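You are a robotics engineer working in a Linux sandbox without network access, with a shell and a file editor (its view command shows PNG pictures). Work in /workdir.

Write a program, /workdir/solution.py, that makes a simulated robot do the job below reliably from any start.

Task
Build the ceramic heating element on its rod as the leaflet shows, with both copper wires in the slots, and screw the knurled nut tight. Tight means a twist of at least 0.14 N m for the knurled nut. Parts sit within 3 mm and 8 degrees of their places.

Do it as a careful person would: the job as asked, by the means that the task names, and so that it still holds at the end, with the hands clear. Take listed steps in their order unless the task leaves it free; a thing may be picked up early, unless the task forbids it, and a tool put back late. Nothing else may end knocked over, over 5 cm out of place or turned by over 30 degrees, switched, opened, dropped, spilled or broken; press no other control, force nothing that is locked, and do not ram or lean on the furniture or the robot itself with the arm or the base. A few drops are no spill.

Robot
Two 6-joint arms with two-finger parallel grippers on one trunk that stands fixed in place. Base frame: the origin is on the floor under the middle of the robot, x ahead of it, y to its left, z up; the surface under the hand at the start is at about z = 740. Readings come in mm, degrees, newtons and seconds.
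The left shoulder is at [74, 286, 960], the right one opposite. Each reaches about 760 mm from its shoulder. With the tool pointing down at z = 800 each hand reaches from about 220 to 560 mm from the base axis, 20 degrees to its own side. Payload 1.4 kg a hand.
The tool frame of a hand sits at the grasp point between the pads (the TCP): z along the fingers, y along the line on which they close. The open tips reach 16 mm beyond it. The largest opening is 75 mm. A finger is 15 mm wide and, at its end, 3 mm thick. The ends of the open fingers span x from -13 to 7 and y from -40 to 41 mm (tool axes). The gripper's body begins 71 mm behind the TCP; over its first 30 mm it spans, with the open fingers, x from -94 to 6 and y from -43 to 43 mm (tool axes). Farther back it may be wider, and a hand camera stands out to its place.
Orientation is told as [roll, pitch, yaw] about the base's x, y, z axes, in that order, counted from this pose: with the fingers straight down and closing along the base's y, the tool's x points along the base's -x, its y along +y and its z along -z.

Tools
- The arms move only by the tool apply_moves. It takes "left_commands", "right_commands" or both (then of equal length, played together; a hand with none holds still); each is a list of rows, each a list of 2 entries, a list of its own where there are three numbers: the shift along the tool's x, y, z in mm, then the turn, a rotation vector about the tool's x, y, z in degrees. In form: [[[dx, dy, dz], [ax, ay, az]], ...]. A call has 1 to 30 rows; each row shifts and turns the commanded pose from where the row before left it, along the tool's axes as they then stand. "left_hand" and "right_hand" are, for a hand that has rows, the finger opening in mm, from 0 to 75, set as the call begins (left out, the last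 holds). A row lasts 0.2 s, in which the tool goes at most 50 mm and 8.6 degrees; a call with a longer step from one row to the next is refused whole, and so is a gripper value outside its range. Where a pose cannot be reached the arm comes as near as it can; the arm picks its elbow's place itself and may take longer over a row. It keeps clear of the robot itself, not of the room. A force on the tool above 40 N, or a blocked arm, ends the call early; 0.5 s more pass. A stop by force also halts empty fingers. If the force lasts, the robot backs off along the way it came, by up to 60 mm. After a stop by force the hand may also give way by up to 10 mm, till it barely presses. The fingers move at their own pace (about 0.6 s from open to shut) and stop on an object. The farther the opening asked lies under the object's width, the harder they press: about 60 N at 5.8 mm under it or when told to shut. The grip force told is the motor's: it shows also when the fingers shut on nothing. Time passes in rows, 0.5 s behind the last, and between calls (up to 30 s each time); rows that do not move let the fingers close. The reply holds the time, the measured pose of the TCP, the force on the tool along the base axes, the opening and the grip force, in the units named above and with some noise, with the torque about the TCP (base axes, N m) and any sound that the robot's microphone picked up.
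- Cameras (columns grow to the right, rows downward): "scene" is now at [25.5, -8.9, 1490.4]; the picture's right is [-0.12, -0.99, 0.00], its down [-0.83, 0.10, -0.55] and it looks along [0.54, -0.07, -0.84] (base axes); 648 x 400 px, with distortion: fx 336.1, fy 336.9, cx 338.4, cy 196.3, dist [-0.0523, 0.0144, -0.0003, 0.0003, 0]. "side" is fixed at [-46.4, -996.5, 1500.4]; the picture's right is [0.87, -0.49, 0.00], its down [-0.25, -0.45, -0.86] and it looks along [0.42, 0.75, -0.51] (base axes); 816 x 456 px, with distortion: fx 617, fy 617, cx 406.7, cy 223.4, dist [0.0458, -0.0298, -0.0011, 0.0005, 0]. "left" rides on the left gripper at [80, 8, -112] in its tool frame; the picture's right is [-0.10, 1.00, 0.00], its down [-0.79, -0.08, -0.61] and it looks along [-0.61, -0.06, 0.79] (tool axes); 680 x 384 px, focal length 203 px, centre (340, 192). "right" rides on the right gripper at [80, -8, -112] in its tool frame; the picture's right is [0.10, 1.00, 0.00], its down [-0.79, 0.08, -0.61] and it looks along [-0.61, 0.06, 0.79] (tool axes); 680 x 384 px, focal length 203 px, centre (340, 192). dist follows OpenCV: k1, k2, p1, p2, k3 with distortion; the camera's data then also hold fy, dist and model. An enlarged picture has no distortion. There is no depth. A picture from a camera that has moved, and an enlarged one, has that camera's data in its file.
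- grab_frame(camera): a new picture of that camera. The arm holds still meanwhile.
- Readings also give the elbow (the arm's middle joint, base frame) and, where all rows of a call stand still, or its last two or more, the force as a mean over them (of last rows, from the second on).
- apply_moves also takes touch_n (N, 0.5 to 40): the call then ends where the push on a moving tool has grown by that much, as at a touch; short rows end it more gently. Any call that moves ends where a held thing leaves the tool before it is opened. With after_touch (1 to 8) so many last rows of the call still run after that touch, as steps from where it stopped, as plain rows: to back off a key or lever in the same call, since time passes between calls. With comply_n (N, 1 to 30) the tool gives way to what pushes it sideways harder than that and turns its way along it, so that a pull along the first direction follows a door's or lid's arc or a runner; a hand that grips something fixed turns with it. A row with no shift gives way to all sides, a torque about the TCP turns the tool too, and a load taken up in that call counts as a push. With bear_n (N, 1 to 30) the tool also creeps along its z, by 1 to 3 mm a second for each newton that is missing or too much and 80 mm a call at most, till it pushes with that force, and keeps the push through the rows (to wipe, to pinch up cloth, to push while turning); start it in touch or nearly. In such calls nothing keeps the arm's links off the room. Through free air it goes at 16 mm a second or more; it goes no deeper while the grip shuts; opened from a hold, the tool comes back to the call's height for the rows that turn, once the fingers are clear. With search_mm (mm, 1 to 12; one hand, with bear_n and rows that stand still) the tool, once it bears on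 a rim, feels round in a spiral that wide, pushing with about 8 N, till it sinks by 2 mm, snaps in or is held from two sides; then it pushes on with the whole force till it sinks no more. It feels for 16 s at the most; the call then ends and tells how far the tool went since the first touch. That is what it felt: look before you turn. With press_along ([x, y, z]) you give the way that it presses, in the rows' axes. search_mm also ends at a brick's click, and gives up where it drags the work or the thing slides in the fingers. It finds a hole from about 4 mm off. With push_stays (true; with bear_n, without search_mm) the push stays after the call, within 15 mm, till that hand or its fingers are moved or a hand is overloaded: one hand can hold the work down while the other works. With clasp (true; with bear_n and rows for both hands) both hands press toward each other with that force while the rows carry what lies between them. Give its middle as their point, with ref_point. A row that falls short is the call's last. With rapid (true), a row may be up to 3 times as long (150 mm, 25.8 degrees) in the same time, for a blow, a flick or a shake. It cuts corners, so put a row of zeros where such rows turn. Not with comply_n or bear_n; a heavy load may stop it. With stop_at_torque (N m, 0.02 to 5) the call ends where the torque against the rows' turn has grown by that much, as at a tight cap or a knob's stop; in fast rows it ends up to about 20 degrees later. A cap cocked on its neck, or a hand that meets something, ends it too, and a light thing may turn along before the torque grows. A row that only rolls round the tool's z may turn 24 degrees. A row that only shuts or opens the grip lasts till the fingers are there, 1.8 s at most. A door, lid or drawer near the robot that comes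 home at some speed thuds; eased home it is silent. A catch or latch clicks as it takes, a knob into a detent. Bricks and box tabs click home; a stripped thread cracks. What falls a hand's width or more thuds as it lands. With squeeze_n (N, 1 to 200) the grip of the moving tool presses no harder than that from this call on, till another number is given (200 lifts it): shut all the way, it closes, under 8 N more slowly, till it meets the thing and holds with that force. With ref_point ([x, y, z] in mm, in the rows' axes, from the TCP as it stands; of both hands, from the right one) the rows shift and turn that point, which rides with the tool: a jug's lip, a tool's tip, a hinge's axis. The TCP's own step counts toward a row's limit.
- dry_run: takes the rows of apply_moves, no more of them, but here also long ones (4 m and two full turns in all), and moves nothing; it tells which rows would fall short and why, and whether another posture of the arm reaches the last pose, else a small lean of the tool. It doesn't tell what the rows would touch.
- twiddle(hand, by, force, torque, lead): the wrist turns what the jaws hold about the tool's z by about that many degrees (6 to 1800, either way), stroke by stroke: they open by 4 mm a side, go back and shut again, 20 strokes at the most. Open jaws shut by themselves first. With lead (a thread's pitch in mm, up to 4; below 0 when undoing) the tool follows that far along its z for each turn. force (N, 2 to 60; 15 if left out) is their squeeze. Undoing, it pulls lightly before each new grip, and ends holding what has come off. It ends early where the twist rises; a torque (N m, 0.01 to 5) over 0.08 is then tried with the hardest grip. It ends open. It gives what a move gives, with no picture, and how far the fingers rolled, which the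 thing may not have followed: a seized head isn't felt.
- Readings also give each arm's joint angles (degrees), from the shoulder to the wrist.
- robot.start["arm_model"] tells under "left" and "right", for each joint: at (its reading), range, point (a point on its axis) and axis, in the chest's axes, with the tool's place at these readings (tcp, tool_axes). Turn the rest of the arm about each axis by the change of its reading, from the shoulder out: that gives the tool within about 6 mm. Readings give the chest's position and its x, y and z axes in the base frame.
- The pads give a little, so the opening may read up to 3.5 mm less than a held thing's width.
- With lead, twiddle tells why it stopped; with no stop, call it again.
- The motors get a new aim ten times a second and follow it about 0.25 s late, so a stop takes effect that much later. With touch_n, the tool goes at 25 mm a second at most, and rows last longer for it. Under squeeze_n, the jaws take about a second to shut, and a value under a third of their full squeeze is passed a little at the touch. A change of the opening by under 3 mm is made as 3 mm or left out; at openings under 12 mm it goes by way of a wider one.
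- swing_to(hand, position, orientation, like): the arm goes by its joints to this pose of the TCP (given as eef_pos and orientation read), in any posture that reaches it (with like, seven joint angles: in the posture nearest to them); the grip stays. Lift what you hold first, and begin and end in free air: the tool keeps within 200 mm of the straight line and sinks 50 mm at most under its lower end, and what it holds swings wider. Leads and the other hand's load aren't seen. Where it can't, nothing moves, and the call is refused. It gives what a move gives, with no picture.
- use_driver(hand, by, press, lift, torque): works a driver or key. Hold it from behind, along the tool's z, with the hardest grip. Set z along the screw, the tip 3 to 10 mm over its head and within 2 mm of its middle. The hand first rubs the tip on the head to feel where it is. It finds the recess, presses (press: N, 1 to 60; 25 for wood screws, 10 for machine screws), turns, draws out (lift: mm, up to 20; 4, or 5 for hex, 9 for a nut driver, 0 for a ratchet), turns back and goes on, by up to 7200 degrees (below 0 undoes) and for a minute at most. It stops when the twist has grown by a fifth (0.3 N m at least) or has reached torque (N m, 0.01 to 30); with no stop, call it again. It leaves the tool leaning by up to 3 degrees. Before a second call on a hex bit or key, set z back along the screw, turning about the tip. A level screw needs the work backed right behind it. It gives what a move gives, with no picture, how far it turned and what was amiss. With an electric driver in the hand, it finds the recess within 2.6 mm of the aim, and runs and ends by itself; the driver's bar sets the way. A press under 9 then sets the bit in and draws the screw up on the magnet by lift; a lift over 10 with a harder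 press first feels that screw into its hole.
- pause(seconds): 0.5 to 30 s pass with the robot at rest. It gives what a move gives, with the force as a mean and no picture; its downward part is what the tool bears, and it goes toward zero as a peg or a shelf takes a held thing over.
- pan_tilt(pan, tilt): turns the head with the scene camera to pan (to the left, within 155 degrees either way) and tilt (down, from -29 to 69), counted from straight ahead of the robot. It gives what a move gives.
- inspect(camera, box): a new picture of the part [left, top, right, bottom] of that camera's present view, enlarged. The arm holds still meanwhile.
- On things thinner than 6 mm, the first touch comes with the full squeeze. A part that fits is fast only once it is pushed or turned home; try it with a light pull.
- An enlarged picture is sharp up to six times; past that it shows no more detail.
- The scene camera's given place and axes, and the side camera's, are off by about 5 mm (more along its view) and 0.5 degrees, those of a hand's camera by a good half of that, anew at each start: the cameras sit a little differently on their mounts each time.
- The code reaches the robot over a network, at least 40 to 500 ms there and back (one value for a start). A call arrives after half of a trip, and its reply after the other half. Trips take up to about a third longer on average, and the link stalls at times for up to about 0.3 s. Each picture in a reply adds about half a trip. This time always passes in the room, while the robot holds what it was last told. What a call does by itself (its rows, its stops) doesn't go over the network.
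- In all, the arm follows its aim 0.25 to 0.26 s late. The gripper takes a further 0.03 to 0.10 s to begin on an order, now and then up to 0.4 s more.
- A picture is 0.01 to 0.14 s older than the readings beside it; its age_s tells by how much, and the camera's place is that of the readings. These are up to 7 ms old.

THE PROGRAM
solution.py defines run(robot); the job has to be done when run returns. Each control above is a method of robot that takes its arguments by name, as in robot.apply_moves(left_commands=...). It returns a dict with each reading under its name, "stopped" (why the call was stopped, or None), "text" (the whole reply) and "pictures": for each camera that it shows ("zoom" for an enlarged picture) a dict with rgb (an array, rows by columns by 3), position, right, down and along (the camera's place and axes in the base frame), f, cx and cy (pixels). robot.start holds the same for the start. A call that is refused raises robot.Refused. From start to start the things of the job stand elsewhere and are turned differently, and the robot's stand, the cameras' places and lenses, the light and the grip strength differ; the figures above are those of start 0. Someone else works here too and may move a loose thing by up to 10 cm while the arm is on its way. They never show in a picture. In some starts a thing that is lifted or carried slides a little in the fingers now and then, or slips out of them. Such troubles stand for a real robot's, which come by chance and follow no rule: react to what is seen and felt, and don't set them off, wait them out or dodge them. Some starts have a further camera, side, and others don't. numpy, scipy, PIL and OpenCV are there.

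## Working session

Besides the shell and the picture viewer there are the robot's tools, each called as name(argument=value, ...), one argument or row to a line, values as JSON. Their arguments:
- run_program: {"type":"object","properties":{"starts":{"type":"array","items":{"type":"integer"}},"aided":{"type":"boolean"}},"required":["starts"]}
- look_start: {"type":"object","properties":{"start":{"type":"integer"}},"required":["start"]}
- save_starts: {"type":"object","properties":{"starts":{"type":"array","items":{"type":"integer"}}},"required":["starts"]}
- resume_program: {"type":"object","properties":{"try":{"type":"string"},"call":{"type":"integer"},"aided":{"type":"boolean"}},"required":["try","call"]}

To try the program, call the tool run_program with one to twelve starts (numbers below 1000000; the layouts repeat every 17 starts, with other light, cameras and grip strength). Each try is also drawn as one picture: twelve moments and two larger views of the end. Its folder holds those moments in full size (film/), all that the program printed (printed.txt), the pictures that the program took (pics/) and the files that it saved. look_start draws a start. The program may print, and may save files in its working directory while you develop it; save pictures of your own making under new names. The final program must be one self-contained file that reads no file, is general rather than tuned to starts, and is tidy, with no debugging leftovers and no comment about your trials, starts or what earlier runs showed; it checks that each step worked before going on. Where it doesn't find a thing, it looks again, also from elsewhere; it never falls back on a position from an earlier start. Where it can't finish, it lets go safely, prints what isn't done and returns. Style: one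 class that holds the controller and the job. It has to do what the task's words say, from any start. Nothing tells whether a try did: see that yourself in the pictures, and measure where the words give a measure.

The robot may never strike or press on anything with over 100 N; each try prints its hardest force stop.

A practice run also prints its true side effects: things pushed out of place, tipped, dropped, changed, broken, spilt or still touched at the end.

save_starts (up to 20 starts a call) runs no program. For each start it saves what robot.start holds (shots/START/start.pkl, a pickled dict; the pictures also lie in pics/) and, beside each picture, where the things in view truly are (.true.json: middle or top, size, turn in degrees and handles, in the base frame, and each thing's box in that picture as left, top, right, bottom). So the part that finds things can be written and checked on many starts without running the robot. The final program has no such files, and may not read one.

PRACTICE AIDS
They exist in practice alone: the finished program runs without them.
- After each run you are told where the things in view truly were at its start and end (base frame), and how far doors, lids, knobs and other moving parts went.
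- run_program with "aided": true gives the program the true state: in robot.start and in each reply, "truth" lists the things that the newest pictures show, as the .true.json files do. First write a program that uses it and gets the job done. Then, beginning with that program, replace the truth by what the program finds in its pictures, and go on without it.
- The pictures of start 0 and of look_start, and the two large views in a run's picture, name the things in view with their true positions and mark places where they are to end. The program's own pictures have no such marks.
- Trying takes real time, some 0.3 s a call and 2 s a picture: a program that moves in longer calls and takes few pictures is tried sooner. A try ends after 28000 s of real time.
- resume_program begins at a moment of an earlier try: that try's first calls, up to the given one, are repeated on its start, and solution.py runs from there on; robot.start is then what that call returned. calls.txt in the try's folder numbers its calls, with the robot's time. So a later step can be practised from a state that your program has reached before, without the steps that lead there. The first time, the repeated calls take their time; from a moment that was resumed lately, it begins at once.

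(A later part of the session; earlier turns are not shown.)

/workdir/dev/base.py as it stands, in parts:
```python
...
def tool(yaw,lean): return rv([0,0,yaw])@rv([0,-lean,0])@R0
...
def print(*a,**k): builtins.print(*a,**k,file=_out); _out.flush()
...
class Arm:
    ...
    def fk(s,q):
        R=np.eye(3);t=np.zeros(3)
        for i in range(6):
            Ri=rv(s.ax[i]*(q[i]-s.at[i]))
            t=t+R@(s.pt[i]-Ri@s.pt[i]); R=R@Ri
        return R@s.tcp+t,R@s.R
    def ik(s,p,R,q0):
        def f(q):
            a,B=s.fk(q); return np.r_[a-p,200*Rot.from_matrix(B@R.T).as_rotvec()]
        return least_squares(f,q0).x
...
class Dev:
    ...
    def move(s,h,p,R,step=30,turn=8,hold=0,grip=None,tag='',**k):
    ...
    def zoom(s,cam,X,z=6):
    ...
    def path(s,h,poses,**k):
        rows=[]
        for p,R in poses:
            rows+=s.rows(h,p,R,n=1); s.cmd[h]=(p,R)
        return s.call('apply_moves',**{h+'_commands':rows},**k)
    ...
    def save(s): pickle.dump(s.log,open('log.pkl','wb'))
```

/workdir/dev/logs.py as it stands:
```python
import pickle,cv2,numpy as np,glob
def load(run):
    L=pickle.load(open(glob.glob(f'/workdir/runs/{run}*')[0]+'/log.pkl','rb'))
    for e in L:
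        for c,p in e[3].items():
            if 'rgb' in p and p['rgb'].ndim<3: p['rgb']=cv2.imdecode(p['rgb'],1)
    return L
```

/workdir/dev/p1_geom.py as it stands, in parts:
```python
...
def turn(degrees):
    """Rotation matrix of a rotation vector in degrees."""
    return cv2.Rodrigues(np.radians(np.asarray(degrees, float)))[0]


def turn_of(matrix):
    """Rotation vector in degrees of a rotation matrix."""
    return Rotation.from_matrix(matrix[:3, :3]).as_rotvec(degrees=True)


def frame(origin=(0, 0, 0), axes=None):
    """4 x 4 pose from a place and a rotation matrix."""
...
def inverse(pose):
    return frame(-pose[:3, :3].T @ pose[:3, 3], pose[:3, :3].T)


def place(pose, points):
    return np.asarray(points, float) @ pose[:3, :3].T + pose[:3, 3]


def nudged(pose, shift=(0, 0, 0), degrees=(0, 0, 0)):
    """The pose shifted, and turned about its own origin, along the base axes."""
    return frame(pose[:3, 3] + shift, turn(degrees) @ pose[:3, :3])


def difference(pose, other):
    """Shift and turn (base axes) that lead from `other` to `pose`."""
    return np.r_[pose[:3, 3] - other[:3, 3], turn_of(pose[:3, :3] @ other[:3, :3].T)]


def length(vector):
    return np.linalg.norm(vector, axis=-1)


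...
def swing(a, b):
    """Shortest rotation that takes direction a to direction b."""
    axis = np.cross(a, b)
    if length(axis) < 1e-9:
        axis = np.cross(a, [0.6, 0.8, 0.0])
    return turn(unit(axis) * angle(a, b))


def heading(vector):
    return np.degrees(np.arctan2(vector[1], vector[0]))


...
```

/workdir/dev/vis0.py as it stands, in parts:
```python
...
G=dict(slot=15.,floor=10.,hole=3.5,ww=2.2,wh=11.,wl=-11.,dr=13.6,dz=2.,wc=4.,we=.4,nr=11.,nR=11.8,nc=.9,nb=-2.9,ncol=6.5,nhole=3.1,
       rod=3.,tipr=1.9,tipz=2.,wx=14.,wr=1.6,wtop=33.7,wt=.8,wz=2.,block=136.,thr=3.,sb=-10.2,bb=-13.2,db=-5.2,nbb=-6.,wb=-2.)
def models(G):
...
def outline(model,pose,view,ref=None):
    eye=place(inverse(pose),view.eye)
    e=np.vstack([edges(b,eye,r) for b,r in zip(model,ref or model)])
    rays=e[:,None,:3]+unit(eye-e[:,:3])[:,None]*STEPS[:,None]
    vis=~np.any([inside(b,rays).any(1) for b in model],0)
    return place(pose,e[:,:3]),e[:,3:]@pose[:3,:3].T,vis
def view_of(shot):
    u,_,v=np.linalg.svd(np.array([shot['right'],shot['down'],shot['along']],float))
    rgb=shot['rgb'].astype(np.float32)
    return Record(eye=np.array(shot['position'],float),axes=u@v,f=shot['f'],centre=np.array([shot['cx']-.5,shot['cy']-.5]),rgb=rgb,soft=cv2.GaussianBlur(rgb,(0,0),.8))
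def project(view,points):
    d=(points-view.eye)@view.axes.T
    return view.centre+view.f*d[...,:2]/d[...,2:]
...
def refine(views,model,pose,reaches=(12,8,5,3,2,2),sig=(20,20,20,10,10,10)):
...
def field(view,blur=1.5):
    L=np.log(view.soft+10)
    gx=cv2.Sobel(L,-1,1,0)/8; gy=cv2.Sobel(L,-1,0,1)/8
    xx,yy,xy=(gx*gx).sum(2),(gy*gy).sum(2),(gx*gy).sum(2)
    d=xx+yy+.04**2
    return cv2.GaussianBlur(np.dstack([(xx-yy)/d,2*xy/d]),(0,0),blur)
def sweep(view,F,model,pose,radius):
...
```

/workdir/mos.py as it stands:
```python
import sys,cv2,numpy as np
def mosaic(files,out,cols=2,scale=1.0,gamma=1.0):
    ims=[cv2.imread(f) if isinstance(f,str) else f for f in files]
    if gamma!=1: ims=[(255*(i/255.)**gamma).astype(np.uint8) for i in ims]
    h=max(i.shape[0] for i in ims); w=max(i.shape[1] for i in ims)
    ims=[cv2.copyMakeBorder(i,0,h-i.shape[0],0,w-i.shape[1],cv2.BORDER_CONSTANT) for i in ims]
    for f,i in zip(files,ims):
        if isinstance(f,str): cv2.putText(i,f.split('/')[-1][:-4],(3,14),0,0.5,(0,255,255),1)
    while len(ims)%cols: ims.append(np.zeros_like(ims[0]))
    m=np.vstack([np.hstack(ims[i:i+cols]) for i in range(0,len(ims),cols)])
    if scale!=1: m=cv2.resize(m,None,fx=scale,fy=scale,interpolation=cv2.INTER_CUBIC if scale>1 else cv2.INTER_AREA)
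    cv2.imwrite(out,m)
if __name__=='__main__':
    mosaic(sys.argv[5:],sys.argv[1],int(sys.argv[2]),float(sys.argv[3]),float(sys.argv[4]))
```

```bash
cd /workdir && grep dither runs/007*/out.txt; python3 - <<'EOF'
import sys; sys.path.insert(0,'/workdir/dev')
from logs import *
exec(open('/workdir/dev/p1_geom.py').read()); exec(open('/workdir/dev/vis0.py').read())
G.update({'slot': 15, 'floor': 10, 'wx':14,'wr':1.63,'wtop':34,'wt':.7,'wz':2.2,'block':138,'tipr':2,'tipz':1.6})
np.set_printoptions(precision=2,suppress=True,linewidth=220)
L=load('007'); M=models(G)
for h in ('right','left'):
  pose=None
  for j in range(6):
    S=[e[2]['tag'] for e in L if e[2].get('tag',(0,0,0))[:3]==(h,'step',j)]
    print(h,j,np.array([s[4][j] for s in S]))
    out=[]
    for e in L:
        if e[2].get('tag',(0,0,0))[:3]==(h,'pic',j):
            v=view_of(e[3]['zoom'])
            if pose is None:
                true=frame([520,0,914],turn([0,0,-90])); F=field(v,2)
                pose=max((sweep(v,F,M['head'],frame(v.eye+(true[:3,3]-v.eye)*k,true[:3,:3]),70) for k in (.92,.96,1,1.04,1.08)),key=lambda x:x[0])[1]
            pose,q=refine([v],M['head'],pose,(6,4,3,2,2),sig=(20,20,20,3,3,3)); out.append(difference(pose,true))
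    out=np.array(out); print('   y',out[:,1]*np.cos(.6)-out[:,0]*np.sin(.6)*(1 if h=='right' else -1),'z',out[:,2], 'sd',out.std(0))
EOF
```

```text
right dither 1 [ 0.07 -0.37  0.47 -0.13  0.23  0.01] [-1.14 -0.68  0.56]
right dither 1 [-0.11 -0.09  0.58 -0.37  0.02 -0.01] [-0.13 -1.46 -2.24]
right dither 1 [ 0.13 -0.02  0.65 -0.29  0.11 -0.11] [-1.67  0.01 -3.54]
right dither 1 [-0.01 -0.43  0.62 -0.48  0.05 -0.22] [-0.29 -0.7   0.89]
right dither 1 [-0.1   0.13  0.44  0.04 -0.1  -0.26] [-1.08 -1.71 -4.24]
right dither 2 [-0.04  0.29  0.81 -0.73  0.13 -0.07] [-0.01 -1.   -6.44]
right dither 2 [-0.07  0.06  0.85 -0.51 -0.01 -0.21] [-0.87 -1.53 -5.  ]
right dither 2 [-0.07 -0.12  0.22 -0.03 -0.03 -0.06] [-0.26 -0.94 -0.29]
right dither 2 [-0.09  0.01  1.06 -0.79  0.07 -0.19] [-0.48 -1.74 -5.31]
right dither 2 [-0.1   0.32  0.54 -0.4   0.12 -0.11] [ 0.08 -1.56 -5.64]
left dither 1 [-0.11  0.05  0.18  0.21 -0.16 -0.22] [-0.85  1.43 -2.14]
left dither 1 [-0.15 -0.16  0.47 -0.23  0.    0.02] [-0.03  1.72 -1.05]
left dither 1 [ 0.02  0.21  0.1  -0.32  0.24  0.11] [ 0.89 -0.04 -1.83]
left dither 1 [-0.09 -0.04  0.47 -0.61  0.03 -0.13] [ 0.88  0.68 -1.36]
left dither 1 [-0.09  0.24  0.22 -0.31 -0.11 -0.15] [ 0.56  0.48 -2.94]
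left dither 2 [ 0.04 -0.1  -0.   -0.09  0.16 -0.03] [ 0.34 -0.12  1.16]
left dither 2 [-0.    0.47  0.57 -0.62  0.1   0.09] [ 0.2   0.13 -6.76]
left dither 2 [-0.02  0.5   0.56 -0.42  0.04  0.07] [-0.48  0.55 -7.44]
left dither 2 [ 0.01 -0.1   0.23 -0.17  0.14 -0.04] [-0.02  0.42 -0.23]
left dither 2 [ 0.01  0.35 -0.13  0.09  0.16 -0.02] [ 0.33  0.26 -2.58]
right 0 [-0.18  0.07  0.3   0.52  0.66  0.73  1.05  1.02  1.    0.74  0.71  0.66  0.38  0.39 -0.01 -0.1  -0.4  -0.71 -0.94 -1.03 -1.24 -1.22 -1.1  -1.01 -0.92 -0.8  -0.58 -0.19]
   y [5.46 5.78 5.44 6.39 5.97 5.88 6.03 6.34 5.75 5.45] z [3.19 3.63 3.66 4.64 5.04 6.69 8.57 7.55 7.31 6.58] sd [0.67 0.37 1.8  0.08 0.12 0.26]
right 1 [-0.44 -0.41 -0.35  0.13  0.44  0.47  0.83  0.82  0.9   0.89  0.9   0.78  0.86  0.55  0.52  0.57  0.37  0.19 -0.05 -0.54 -0.45 -0.52 -0.45 -0.46 -0.42 -0.47 -0.47 -0.39]
   y [5.58 5.78 5.72 5.69 5.62 5.49 5.33 5.32 5.37 4.64] z [5.08 4.6  3.26 3.68 3.79 4.43 4.38 4.27 3.86 3.92] sd [0.25 0.34 0.5  0.2  0.24 0.36]
right 2 [ 1.07  1.05  1.18  1.64  1.87  2.26  2.22  2.23  2.15  1.66  1.65  1.24  1.08  0.81  0.53 -0.1  -0.33 -0.31 -0.67 -1.23 -1.42 -1.51 -1.47 -1.5  -0.66 -0.53 -0.47 -0.04]
   y [5.6  5.39 5.8  5.2  5.7  5.31 5.03 5.38 5.24 5.39] z [3.64 3.91 3.85 3.78 3.64 3.89 3.34 3.68 3.38 3.84] sd [0.18 0.17 0.19 0.06 0.1  0.07]
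right 3 [-0.12 -0.19  0.04  0.08  1.    1.06  1.03  1.02  0.99  1.17  1.15  0.97  0.13  0.06 -0.38 -0.53 -0.59 -0.5  -1.48 -1.48 -1.81 -1.99 -1.93 -1.98 -1.97 -1.44 -1.43 -1.14]
   y [5.39 5.74 5.33 5.56 5.58 5.19 5.35 5.36 5.33 5.27] z [3.59 3.81 3.79 3.89 3.76 3.64 3.87 3.66 3.42 3.49] sd [0.17 0.17 0.15 0.07 0.06 0.07]
right 4 [ 0.08  0.03  0.23  0.79  1.    1.37  1.61  1.48  1.49  1.42  1.19  1.34  0.92  0.62  0.31  0.03 -0.27 -0.48 -0.79 -1.32 -1.48 -1.49 -1.59 -1.51 -1.3  -1.   -0.67 -0.55]
   y [4.63 4.78 4.9  5.44 5.71 5.89 5.7  5.63 4.75 4.94] z [3.45 3.25 3.67 3.53 3.65 3.59 3.64 3.72 3.73 3.31] sd [0.2  0.44 0.16 0.06 0.06 0.08]
right 5 [-0.08  0.19  0.18  0.81  0.83  1.21  1.2   1.2   1.16  1.25  1.17  0.86  0.64  0.33  0.03 -0.19 -0.35 -0.7  -1.05 -1.43 -1.67 -1.65 -1.65 -1.65 -1.26 -0.87 -0.93 -0.43]
   y [4.93 5.2  5.   5.11 4.74 4.88 5.33 5.12 5.48 4.8 ] z [3.44 3.59 3.78 3.78 3.51 3.5  3.68 3.7  3.79 3.48] sd [0.25 0.13 0.13 0.04 0.06 0.07]
left 0 [ 0.01  0.18  0.38  0.64  0.67  0.8   0.99  0.92  0.8   0.71  0.58  0.41  0.3   0.13 -0.09 -0.16 -0.51 -0.57 -0.73 -0.96 -1.19 -1.15 -0.99 -0.96 -0.87 -0.82 -0.68 -0.4 ]
   y [-0.85 -0.69 -1.01 -0.9  -0.98 -1.22 -1.34 -1.85 -0.84 -1.12] z [-0.44 -0.52 -0.08 -0.92 -0.23 -0.35 -1.19 -0.89 -0.61 -0.09] sd [0.39 0.28 0.35 0.07 0.16 0.13]
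left 1 [-0.38 -0.25 -0.21  0.33  0.45  0.53  0.51  0.64  0.54  0.63  0.58  0.53  0.54  0.59  0.62  0.61  0.61  0.09 -0.02 -0.24 -0.58 -0.67 -0.67 -0.6  -0.58 -0.6  -0.62 -0.52]
   y [-0.82 -0.79 -0.74 -0.74 -0.73 -0.84 -0.81 -0.84 -0.76 -0.68] z [-0.08 -0.01 -0.25  0.24  0.63  0.67  0.82  0.52  0.69  0.24] sd [0.23 0.2  0.35 0.07 0.09 0.13]
left 2 [ 0.58  0.8   0.98  1.57  2.25  2.14  2.52  2.55  2.39  1.38  1.41  1.39  1.21  1.01  0.79  0.75 -0.24 -0.72 -1.16 -1.16 -1.17 -1.23 -1.04 -0.95 -0.68 -0.73  0.12  0.1 ]
   y [-0.72 -0.67 -0.87 -0.76 -0.72 -0.46 -0.9  -0.84 -0.08 -0.62] z [ 0.45  0.12 -0.2  -0.05 -0.08  0.06  0.19  0.68  0.74  0.24] sd [0.49 0.47 0.3  0.24 0.3  0.14]
left 3 [-0.47 -0.09  0.06 -0.11  0.24  0.69  1.14  1.51  1.47  0.87  0.82  0.41  0.38  0.16  0.17  0.15 -0.02 -0.73 -1.25 -1.64 -1.63 -1.62 -1.62 -1.64 -1.69 -1.37 -0.9  -0.64]
   y [-0.81 -0.72  0.18 -0.2  -0.54 -0.63 -0.44 -0.49 -0.7  -0.67] z [0.64 0.2  0.26 0.12 0.24 0.25 0.66 0.52 0.56 0.44] sd [0.35 0.27 0.19 0.06 0.07 0.12]
left 4 [ 0.11  0.24  0.41  0.45  0.97  1.44  1.47  1.42  1.35  1.34  1.28  0.67  0.81  0.39  0.37 -0.04 -0.31 -0.63 -0.9  -1.21 -1.63 -1.66 -1.48 -1.65 -1.43 -0.91 -0.91 -0.53]
   y [-0.05  0.42  0.58 -0.41 -1.18 -0.99 -1.26 -0.46 -0.2  -0.18] z [ 0.36  0.04  0.29 -0.12 -0.08 -0.23  0.2  -0.15  0.17  0.09] sd [0.3  0.56 0.19 0.05 0.11 0.11]
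left 5 [ 0.18  0.08  0.23  0.82  1.08  1.31  1.29  1.29  1.29  1.32  1.24  0.75  0.72  0.27  0.27 -0.09 -0.54 -0.79 -1.01 -1.46 -1.81 -1.79 -1.71 -1.59 -1.24 -1.25 -0.87 -0.52]
   y [-0.12 -0.51 -0.09 -0.34 -0.64 -0.5  -0.55 -0.01 -0.44  0.04] z [ 0.12  0.02  0.25  0.38 -0.14  0.35  0.19  0.17  0.34 -0.06] sd [0.28 0.21 0.17 0.06 0.03 0.14]
```

```bash
cd /workdir && cat > dev/glue.py <<'EOF'
G.update({'slot': 15, 'floor': 10, 'ww':2.1,'wh':11.3,'wl':-11.2,'dr':13.6,'dz':2.1,'wc':3.95,'we':.3,'nr':11,'nR':11.8,'nb':-2.8,'wx':14,'wr':1.63,'wtop':34,'wt':.7,'wz':2.2,'block':138,'tipr':2,'tipz':1.6,'sb':-10.4,'bb':-13.23,'db':-5.34,'nbb':-5.8,'wb':-1.75})
M=models(G)
NAMES={'spacer':'cold spacer','bobbin':'wound bobbin','disc':'end disc','washer':'thick washer','nut':'knurled nut'}
def find(v,name,guess,radius=70,scales=(.92,.96,1,1.04,1.08),rolls=(0,),views=(),sig=(20,20,20,4,4,4)):
    F=field(v,2)
    b=max((sweep(v,F,M[name],frame(v.eye+(guess[:3,3]-v.eye)*k,turn(v.axes[2]*r)@guess[:3,:3]),radius) for k in scales for r in rolls),key=lambda x:x[0])
    pose,q=refine([v],M[name],b[1],(8,5,3,2,2),sig=sig)
    if views: pose,q=refine([v,*views],M[name],pose,(8,5,3,2,2),sig=sig)
    return pose,q
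class D2(Dev):
    def T(s,h): return frame(*s.pose(h))
    def C(s,h): return frame(*s.cmd[h])
    def go(s,h,T,**k): return s.move(h,T[:3,3],T[:3,:3],**k)
    def look(s,h,X,z): return view_of(s.zoom(h,X,z))
    def settle(s,h,T,tol=1.,ztol=2.,n=6):
        for i in range(n):
            e=difference(T,s.T(h))
            if length(e[:2])<tol and abs(e[2])<ztol: break
            c=nudged(s.C(h),e[:3]*(.9 if i==0 else .7),e[3:]*.5); s.shake(h,c)
        print('settle',i,difference(T,s.T(h)))
    def shake(s,h,c,n=8,amp=(.6,.9,1.2,1.1,.9,.6),**k):
        A=s.arm[h]; q=A.ik(c[:3,3],c[:3,:3],s.q(h))
        return s.path(h,[A.fk(q+np.array(amp)*[1,1,-1,1,1,1]*(1-i/n)*(-1)**i) for i in range(n+1)],**k)
    def pic(s,name,v,*mp):
        im=(255*(v.rgb[...,::-1]/v.rgb.max())**.7).astype(np.uint8).copy()
        for m,pose in mp:
            X,T,vis=outline(M[m],pose,v)
            for q in project(v,X[vis]): cv2.circle(im,tuple(np.round(q*16).astype(int)),10,(0,255,0),-1,cv2.LINE_AA,4)
        cv2.imwrite(f'v{len(s.log):03d}_{name}.png',im[::-1,::-1])
    def truth(s,name): return [(t['centre'],t['yaw'],t['tilt']) for t in s.r['truth'] if t['name']==NAMES.get(name,name)]
    def pick(s,h,name,guess,yaw,lean,up,squeeze=15,depth=8):
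        g=frame((0,0,up),turn([0,0,yaw-heading(guess[:3,0])])@tool(0,lean))@frame((3,0,-depth))
        above=nudged(guess@g,(0,0,45))
        s.go(h,nudged(above,(0,0,50)),grip=60); s.go(h,above)
        v=s.look(h,guess[:3,3],3.5); P,q=find(v,name,guess); s.pic('pre',v,(name,P)); print('seen',q,difference(P,guess))
        if name in('disc','washer','nut'): P=frame(P[:3,3],swing(guess[:3,2],P[:3,2])@guess[:3,:3])
        s.go(h,nudged(P@g,(0,0,8)),step=12); s.settle(h,P@g,1.5,1.5)
        v=s.look(h,P[:3,3],4.5); P2,q=find(v,name,P,30,(1,)); s.pic('at',v,(name,P2)); print('seen',q,difference(P2,P))
        s.go(h,s.C(h),grip=0,hold=5,squeeze_n=squeeze,tag='close')
        H=inverse(s.T(h))@P2
        s.go(h,nudged(s.C(h),(0,0,60)),step=15,tag='lift')
        v=s.look(h,(s.T(h)@H)[:3,3],5.5); P3,q=find(v,name,s.T(h)@H,40,(1,)); s.pic('held',v,(name,P3))
        H2=inverse(s.T(h))@P3; print('held',q,H2[:3,3],difference(H2,H),s.truth(name))
        return H2
EOF
cat > dev/e5.py <<'EOF'
def run(robot):
    d=D2(robot); h='right'
    try:
        d.move(h,[430,-180,950],tool(30,30))
        H=d.pick(h,'spacer',frame([567,-76,763],turn([0,0,77])),32,42,2)
        head=frame([520,0,914],turn([0,0,90]))
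        def goal(gap): return head@frame((0,0,11+gap))@inverse(H)
        c=d.C(h); c[2,3]=970; d.go(h,c); d.go(h,goal(25))
        v1=d.look(h,[520,0,865],1.8); v2=d.look(h,[520,0,915],3.5)
        head,q=find(v1,'head',head,60,rolls=(-2,0,2),views=[v2]); print('head',q,difference(head,frame([520,0,914],turn([0,0,90]))))
        d.pic('head',v1,('head',head),('spacer',d.T(h)@H))
        d.go(h,goal(8),step=8)
        for it in range(4):
            d.settle(h,goal(4),.6,2)
            v=d.look(h,head[:3,3]-[0,0,4],3.8)
            head,q=find(v,'head',head,15,(1,),sig=(5,5,5,.5,.5,.5)); P,q2=find(v,'spacer',d.T(h)@H,10,(1,)); H=inverse(d.T(h))@P
            rel=inverse(head)@P; off=place(rel,[0,0,-11]); print('rel',q,q2,off,turn_of(rel),H[:3,3],d.truth('spacer'))
            d.pic('rel',v,('head',head),('spacer',P))
            if length(off[:2])<.6: break
        for it in range(10):
            d.go(h,nudged(d.C(h),-head[:3,2]*4),step=2,tag='down')
            v=d.look(h,head[:3,3]-[0,0,10],3.8)
            h2,q=find(v,'head',head,15,(1,),sig=(5,5,1,.5,.5,.5)); P,q2=find(v,'spacer',d.T(h)@H,10,(1,))
            rel=inverse(h2)@P; off=place(rel,[0,0,-11]); print('rel',q,q2,off,turn_of(rel),(inverse(d.T(h))@P)[:3,3],difference(h2,head),d.truth('spacer'),d.truth('element head'))
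            d.pic('rel',v,('head',h2),('spacer',P))
    finally: d.save()
EOF
cat > mk.sh <<'EOF'
cat dev/base.py dev/p1_geom.py dev/vis0.py dev/glue.py $1 > solution.py
EOF
sh mk.sh dev/e5.py
```

```text
(no output)
```

run_program(
  starts=[5],
  aided=true,
)

```text
start 5: the program ran to its end; ended at 94 s after 57 calls; force stops 0; side effects: ce spacer is still touched; picture: runs/008_start5/film.png
truly, at the start (base frame, mm): cold spacer middle [567.0, -76.0, 763.0], turned 77.0 degrees; wound bobbin middle [467.0, 259.0, 766.0], turned 63.0 degrees; wound bobbin middle [535.0, 290.0, 754.0], turned 109.0 degrees; wound bobbin middle [620.0, 64.0, 766.0], turned 128.0 degrees; end disc middle [550.0, -210.0, 767.0], turned -90.0 degrees; thick washer middle [460.0, -110.0, 763.0], turned -90.0 degrees; knurled nut middle [505.0, -90.0, 759.0], turned 41.0 degrees; blue t-shirt middle [472.0, -448.0, 784.0], its own corners (two of the hem, then the upper outer ends) [[378.0, -456.0, 743.0], [482.0, -429.0, 742.0], [391.0, -576.0, 752.0], [403.0, -388.0, 741.0]], the middle of its top edge [582.0, -479.0, 744.0], 12% lying open; folded blue t-shirt middle [381.0, -802.0, 769.0], turned -89.0 degrees; folded blue t-shirt middle [387.0, -798.0, 749.0], turned -91.0 degrees
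truly, at the end (base frame, mm): cold spacer middle [538.0, 11.0, 915.0], turned 82.0 degrees; wound bobbin middle [467.0, 259.0, 766.0], turned 63.0 degrees; wound bobbin middle [535.0, 290.0, 754.0], turned 109.0 degrees; wound bobbin middle [620.0, 64.0, 766.0], turned 128.0 degrees; end disc middle [550.0, -210.0, 767.0], turned -90.0 degrees; thick washer middle [460.0, -110.0, 763.0], turned -90.0 degrees; knurled nut middle [505.0, -90.0, 759.0], turned 41.0 degrees; element head middle [520.0, -1.0, 833.0], turned -90.0 degrees; element kit board middle [520.0, 0.0, 754.0], turned -90.0 degrees; dry element leaflet middle [780.0, 106.0, 873.0], turned -85.0 degrees
```

```bash
cd /workdir && sed 's/ q \[.*\]//' runs/008*/out.txt | cut -c1-250; ls runs/008*/ | tr '\n' ' '
```

```text
1  t 3.1 cmd [ 430. -180.  950.] err [-3.  -3.6  1.1] rot [-0.02  0.22 -0.25] F [0.0, -1.7, 0.1] M [0.02, 0.01, 0.0] gap 75.1 0.1 None
2  t 5.4 cmd [560.57 -80.02 863.94] err [-2.17 -4.68  3.16] rot [-0.08  0.42 -0.07] F [-0.3, -1.3, 0.5] M [-0.03, 0.02, 0.02] gap 59.9 0.1 None
3  t 6.7 cmd [560.57 -80.02 813.94] err [ 4.03 -0.88 10.16] rot [ 0.37 -0.59 -0.  ] F [0.0, 0.1, 0.2] M [-0.01, 0.01, 0.0] gap 59.9 0.2 None
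seen 0.8717068 [-5.76  1.84  5.52  0.46 -1.31  1.  ]
5  t 8.8 cmd [554.74 -78.34 782.28] err [ 4.76 -1.26  8.82] rot [ 0.37 -0.66 -0.54] F [-0.9, -0.3, 1.0] M [0.01, 0.03, -0.06] gap 59.9 0.1 None
settle 4 [-0.16 -0.84  0.78  0.06 -0.14 -0.23]
seen 0.8649025 [-0.32 -1.4  -0.99  0.04 -0.04 -0.16]
11 close t 23.9 cmd [553.57 -78.28 771.3 ] err [1.73 0.48 2.2 ] rot [-0.04 -0.21 -0.03] F [0.0, 0.3, 0.0] M [0.0, -0.04, 0.03] gap 35.6 12.9 None
12 lift t 25.5 cmd [553.57 -78.28 831.3 ] err [ -5.27  -1.52 -13.6 ] rot [-0.83  1.67  0.11] F [0.1, -0.2, -1.1] M [0.0, -0.04, -0.01] gap 35.5 12.6 None
held 0.8506426 [0.35 1.29 8.72] [0.57 2.43 0.31 1.16 0.08 1.28] [([559.0, -77.0, 805.0], 75.0, 2)]
14  t 27.9 cmd [553.57 -78.28 970.  ] err [ -0.37  -2.02 -15.3 ] rot [-0.88  1.75 -0.09] F [-1.4, 0.0, -0.9] M [0.04, 0.0, -0.01] gap 35.5 12.0 None
15  t 29.3 cmd [517.13  -4.95 956.72] err [ 0.17 -3.35  2.78] rot [-0.01 -0.04 -0.92] F [-1.7, -0.3, -1.0] M [-0.01, 0.02, -0.02] gap 35.5 13.0 None
head 0.52923846 [ 1.39  9.72 -1.08  0.52 -0.97  3.12]
18  t 32.1 cmd [518.36   4.38 938.54] err [ 0.64 -4.28  6.96] rot [-0.12  0.17 -1.  ] F [0.4, -0.1, -0.2] M [-0.03, 0.04, 0.03] gap 35.5 12.2 None
settle 5 [-0.97 -0.48 -1.36 -0.41  0.45 -0.06]
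rel 0.21535818 0.8750082 [2.47 0.71 5.29] [1.87 1.6  0.76] [0.2  1.43 8.51] [([527.0, 12.0, 924.0], 92.0, 3)]
settle 3 [ 0.53 -0.2  -1.43 -0.03 -0.11 -0.32]
rel 0.24352778 0.8437184 [1.81 0.27 3.86] [1.32 1.21 0.3 ] [0.12 1.35 8.73] [([527.0, 11.0, 925.0], 91.0, 2)]
settle 3 [ 0.32  0.04  0.03  0.01  0.03 -0.16]
rel 0.2362564 0.8755583 [1.43 0.09 3.33] [0.73 0.87 0.07] [-0.16  1.56  8.66] [([527.0, 9.0, 925.0], 91.0, 1)]
settle 3 [ 0.31  0.41  0.72  0.23 -0.41  0.02]
rel 0.24942216 0.86774796 [-1.39  0.07  3.05] [ 0.93  0.87 -0.4 ] [-0.01  1.44  8.45] [([526.0, 6.0, 925.0], 91.0, 1)]
38 down t 75.9 cmd [511.11 -11.05 917.18] err [ 7.49  9.65 18.02] rot [ 2.39 -2.72  0.81] F [0.0, 0.5, 4.4] M [0.01, 0.04, 0.05] gap 35.5 12.7 None
rel 0.29162562 0.86435574 [-0.94 -0.38  2.81] [ 0.63  0.85 -0.48] [-0.06  1.45  8.44] [-0.06  0.28 -0.01  0.02  0.06  0.08] [([527.0, 6.0, 925.0], 91.0, 1)] [([520.0, -1.0, 833.0], -90.0, 0)]
40 down t 77.9 cmd [511.21 -11.   913.19] err [ 9.39  9.7  21.41] rot [ 2.55 -3.47  0.49] F [1.2, 0.3, 3.0] M [0.03, -0.02, 0.0] gap 35.5 12.0 None
rel 0.31926915 0.82682246 [-1.89 -2.52  2.65] [ 1.44  2.21 -1.29] [0.1  1.29 8.48] [-0.26  0.74 -0.58 -0.24  0.23  0.26] [([529.0, 6.0, 925.0], 90.0, 3)] [([520.0, -1.0, 833.0], -90.0, 0)]
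42 down t 79.7 cmd [511.31 -10.96 909.19] err [ 9.99 10.66 24.01] rot [ 2.7  -3.76  0.54] F [-0.3, 0.1, 4.1] M [0.0, 0.05, 0.01] gap 35.3 11.6 None
rel 0.30924043 0.6687293 [-1.2  -3.42  2.61] [ 1.45  2.92 -2.02] [-0.68  0.83  7.12] [-0.41  0.25 -0.44 -0.13  0.13  0.19] [([530.0, 7.0, 924.0], 89.0, 7)] [([520.0, -1.0, 833.0], -90.0, 0)]
44 down t 81.5 cmd [511.41 -10.91 905.19] err [11.49  9.71 26.61] rot [ 3.01 -4.17  0.59] F [-0.4, -0.3, 1.8] M [0.03, 0.0, -0.06] gap 35.3 11.2 None
rel 0.27485856 0.3246097 [ 0.28 -4.98  2.49] [-1.95 -2.3   0.32] [-1.75  2.01  7.19] [-0.13  0.16 -0.95 -0.31  0.3   0.1 ] [([531.0, 7.0, 923.0], 87.0, 14)] [([520.0, -1.0, 833.0], -90.0, 0)]
46 down t 83.5 cmd [511.51 -10.86 901.19] err [11.59 10.56 30.41] rot [ 3.08 -4.4   0.54] F [0.3, 0.3, 3.4] M [0.02, 0.04, 0.01] gap 35.3 11.1 None
rel 0.28790182 0.35227716 [ 0.15 -5.04  2.24] [-2.32 -1.91 -3.24] [-1.25  1.76  6.56] [-0.21  0.33 -0.85 -0.32  0.26  0.12] [([531.0, 7.0, 923.0], 87.0, 14)] [([520.0, -1.0, 833.0], -90.0, 0)]
48 down t 85.5 cmd [511.62 -10.81 897.19] err [11.88 10.51 33.21] rot [ 3.28 -4.64  0.56] F [0.9, 1.0, 2.4] M [0.05, 0.0, -0.01] gap 35.3 11.1 None
rel 0.26871982 0.32166225 [ 1.09 -7.1   1.24] [-1.78 -0.19 -0.6 ] [-2.68  1.6   8.2 ] [-0.42  0.52 -1.02 -0.33  0.31  0.23] [([532.0, 8.0, 922.0], 86.0, 17)] [([520.0, -1.0, 833.0], -90.0, 0)]
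50 down t 87.3 cmd [511.72 -10.76 893.19] err [12.88 11.26 35.61] rot [ 3.47 -5.04  0.53] F [0.3, 0.6, 2.9] M [0.03, 0.01, -0.02] gap 34.9 9.7 None
rel 0.24768779 0.22815186 [-1.17 -7.65 -0.31] [-1.85 -1.51 -1.34] [-0.85 -0.23  6.58] [-0.16  0.77 -1.34 -0.42  0.39  0.22] [([533.0, 8.0, 921.0], 85.0, 22)] [([520.0, -1.0, 833.0], -90.0, 0)]
52 down t 89.6 cmd [511.82 -10.72 889.19] err [14.78 12.32 35.31] rot [ 3.63 -5.32  0.58] F [1.3, 1.0, 3.3] M [0.01, 0.01, -0.01] gap 34.6 14.2 None
rel 0.2674255 0.18679953 [ 1.02 -9.1  -5.32] [-3.16 -1.7  -0.21] [-0.38  1.21  7.57] [-0.11  0.91 -1.64 -0.63  0.48  0.29] [([535.0, 9.0, 917.0], 83.0, 34)] [([520.0, -1.0, 833.0], -90.0, 0)]
54 down t 91.5 cmd [511.92 -10.67 885.2 ] err [16.18 13.17 38.2 ] rot [ 3.82 -5.72  0.54] F [1.1, 0.6, 3.3] M [0.03, 0.03, 0.01] gap 34.6 13.9 None
rel 0.27387673 0.17469074 [ 0.69 -8.95 -6.07] [-2.38 -1.91 -0.3 ] [0.29 1.12 6.36] [ 0.56  1.13 -1.73 -0.57  0.46  0.12] [([537.0, 10.0, 916.0], 83.0, 33)] [([520.0, -1.0, 833.0], -90.0, 0)]
56 down t 93.4 cmd [512.02 -10.62 881.2 ] err [17.68 13.72 41.1 ] rot [ 4.18 -6.24  0.51] F [1.3, 1.6, 3.5] M [-0.01, 0.04, -0.02] gap 34.6 14.6 None
rel 0.2392781 0.17213129 [  3.77 -12.27  -6.91] [-3.43 -1.53 -0.09] [-0.35  1.49  7.38] [-0.31 -0.37 -2.07 -0.76  0.59  0.04] [([538.0, 11.0, 915.0], 82.0, 33)] [([520.0, -1.0, 833.0], -90.0, 0)]
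calls.txt film film.png log.pkl out.txt pics printed.txt solution.py v004_pre.png v010_at.png v013_held.png v017_head.png v025_rel.png v029_rel.png v033_rel.png v037_rel.png v039_rel.png v041_rel.png v043_rel.png v045_rel.png v047_rel.png v049_rel.png v051_rel.png v053_rel.png v055_rel.png v057_rel.png 
```

```bash
cd /workdir && python3 mos.py /tmp/a.png 3 0.8 1 runs/008*/v{010,013,017,025,037,045}*.png
```

```text
(no output)
```

View /tmp/a.png

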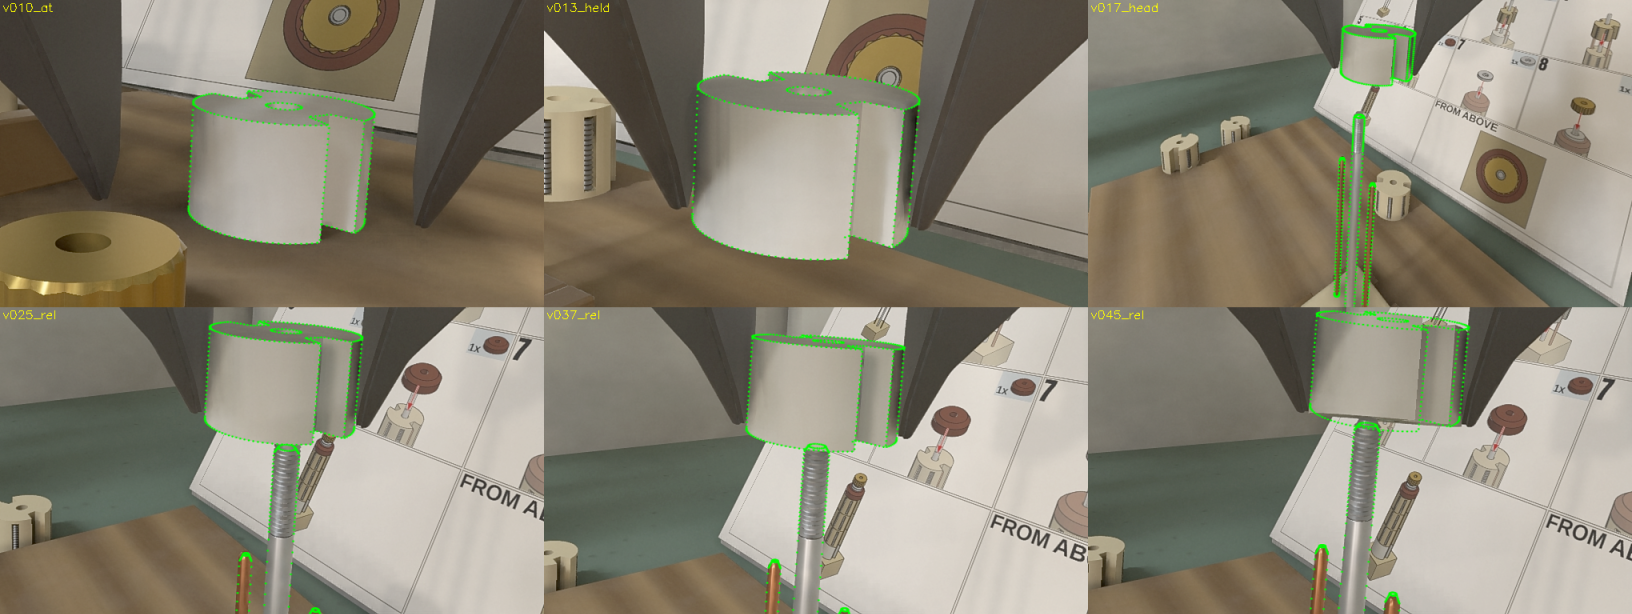

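```bash
cd /workdir && cat > dev/t1.py <<'EOF'
import sys; sys.path.insert(0,'/workdir/dev'); sys.path.insert(0,'/workdir')
from logs import *; from mos import mosaic
exec(open('/workdir/dev/p1_geom.py').read()); exec(open('/workdir/dev/vis0.py').read())
exec(open('/workdir/dev/glue.py').read().split('class D2')[0])
np.set_printoptions(precision=2,suppress=True,linewidth=200)
L=load('008')
true=frame([520,0,914],turn([0,0,90]))
for i in (15,16,24,28,32):
    v=view_of(L[i][3]['zoom']); sp=[t for t in L[i][2]['truth'] if t['name']=='cold spacer'][0]
    r=L[i][2]; T=frame(r['right_eef_pos'],Rotation.from_euler('xyz',r['right_orientation'],degrees=True).as_matrix()@np.diag([-1,1,-1.]))
    g=frame(place(T,[0,1.4,8.6]),turn([0,0,92]))
    P,q=find(v,'spacer',g,10,(1,))
    print(i,'true rel',np.array(sp['centre'])-[520,0,914])
    views=[v] if i!=15 else [v,view_of(L[16][3]['zoom'])]
    F=field(v,1.2); res=[]
    for yaw in (-4,-2,0,2,4):
      for k in (.93,.96,.99,1.02,1.05):
        guess=nudged(true,(0,4,3),(.6,-1,yaw))
        s,p=sweep(v,F,M['head'],frame(v.eye+(guess[:3,3]-v.eye)*k,guess[:3,:3]),30)
        p,q=refine(views,M['head'],p,(4,3,2,2,2,2),sig=(20,20,20,4,4,4))
        res.append((q,s,p))
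    res.sort(key=lambda x:-x[0])
    for q,s,p in res[:4]: print('   ',round(q,2),round(s,2),turn([0,0,90])@(inverse(p)@P)[:3,3],difference(p,true))
EOF
python3 dev/t1.py
```

```text
Traceback (most recent call last):
  File "/workdir/dev/t1.py", line 10, in <module>
    r=L[i][2]; T=frame(r['right_eef_pos'],Rotation.from_euler('xyz',r['right_orientation'],degrees=True).as_matrix()@np.diag([-1,1,-1.]))
                       ~^^^^^^^^^^^^^^^^^
KeyError: 'right_eef_pos'
```

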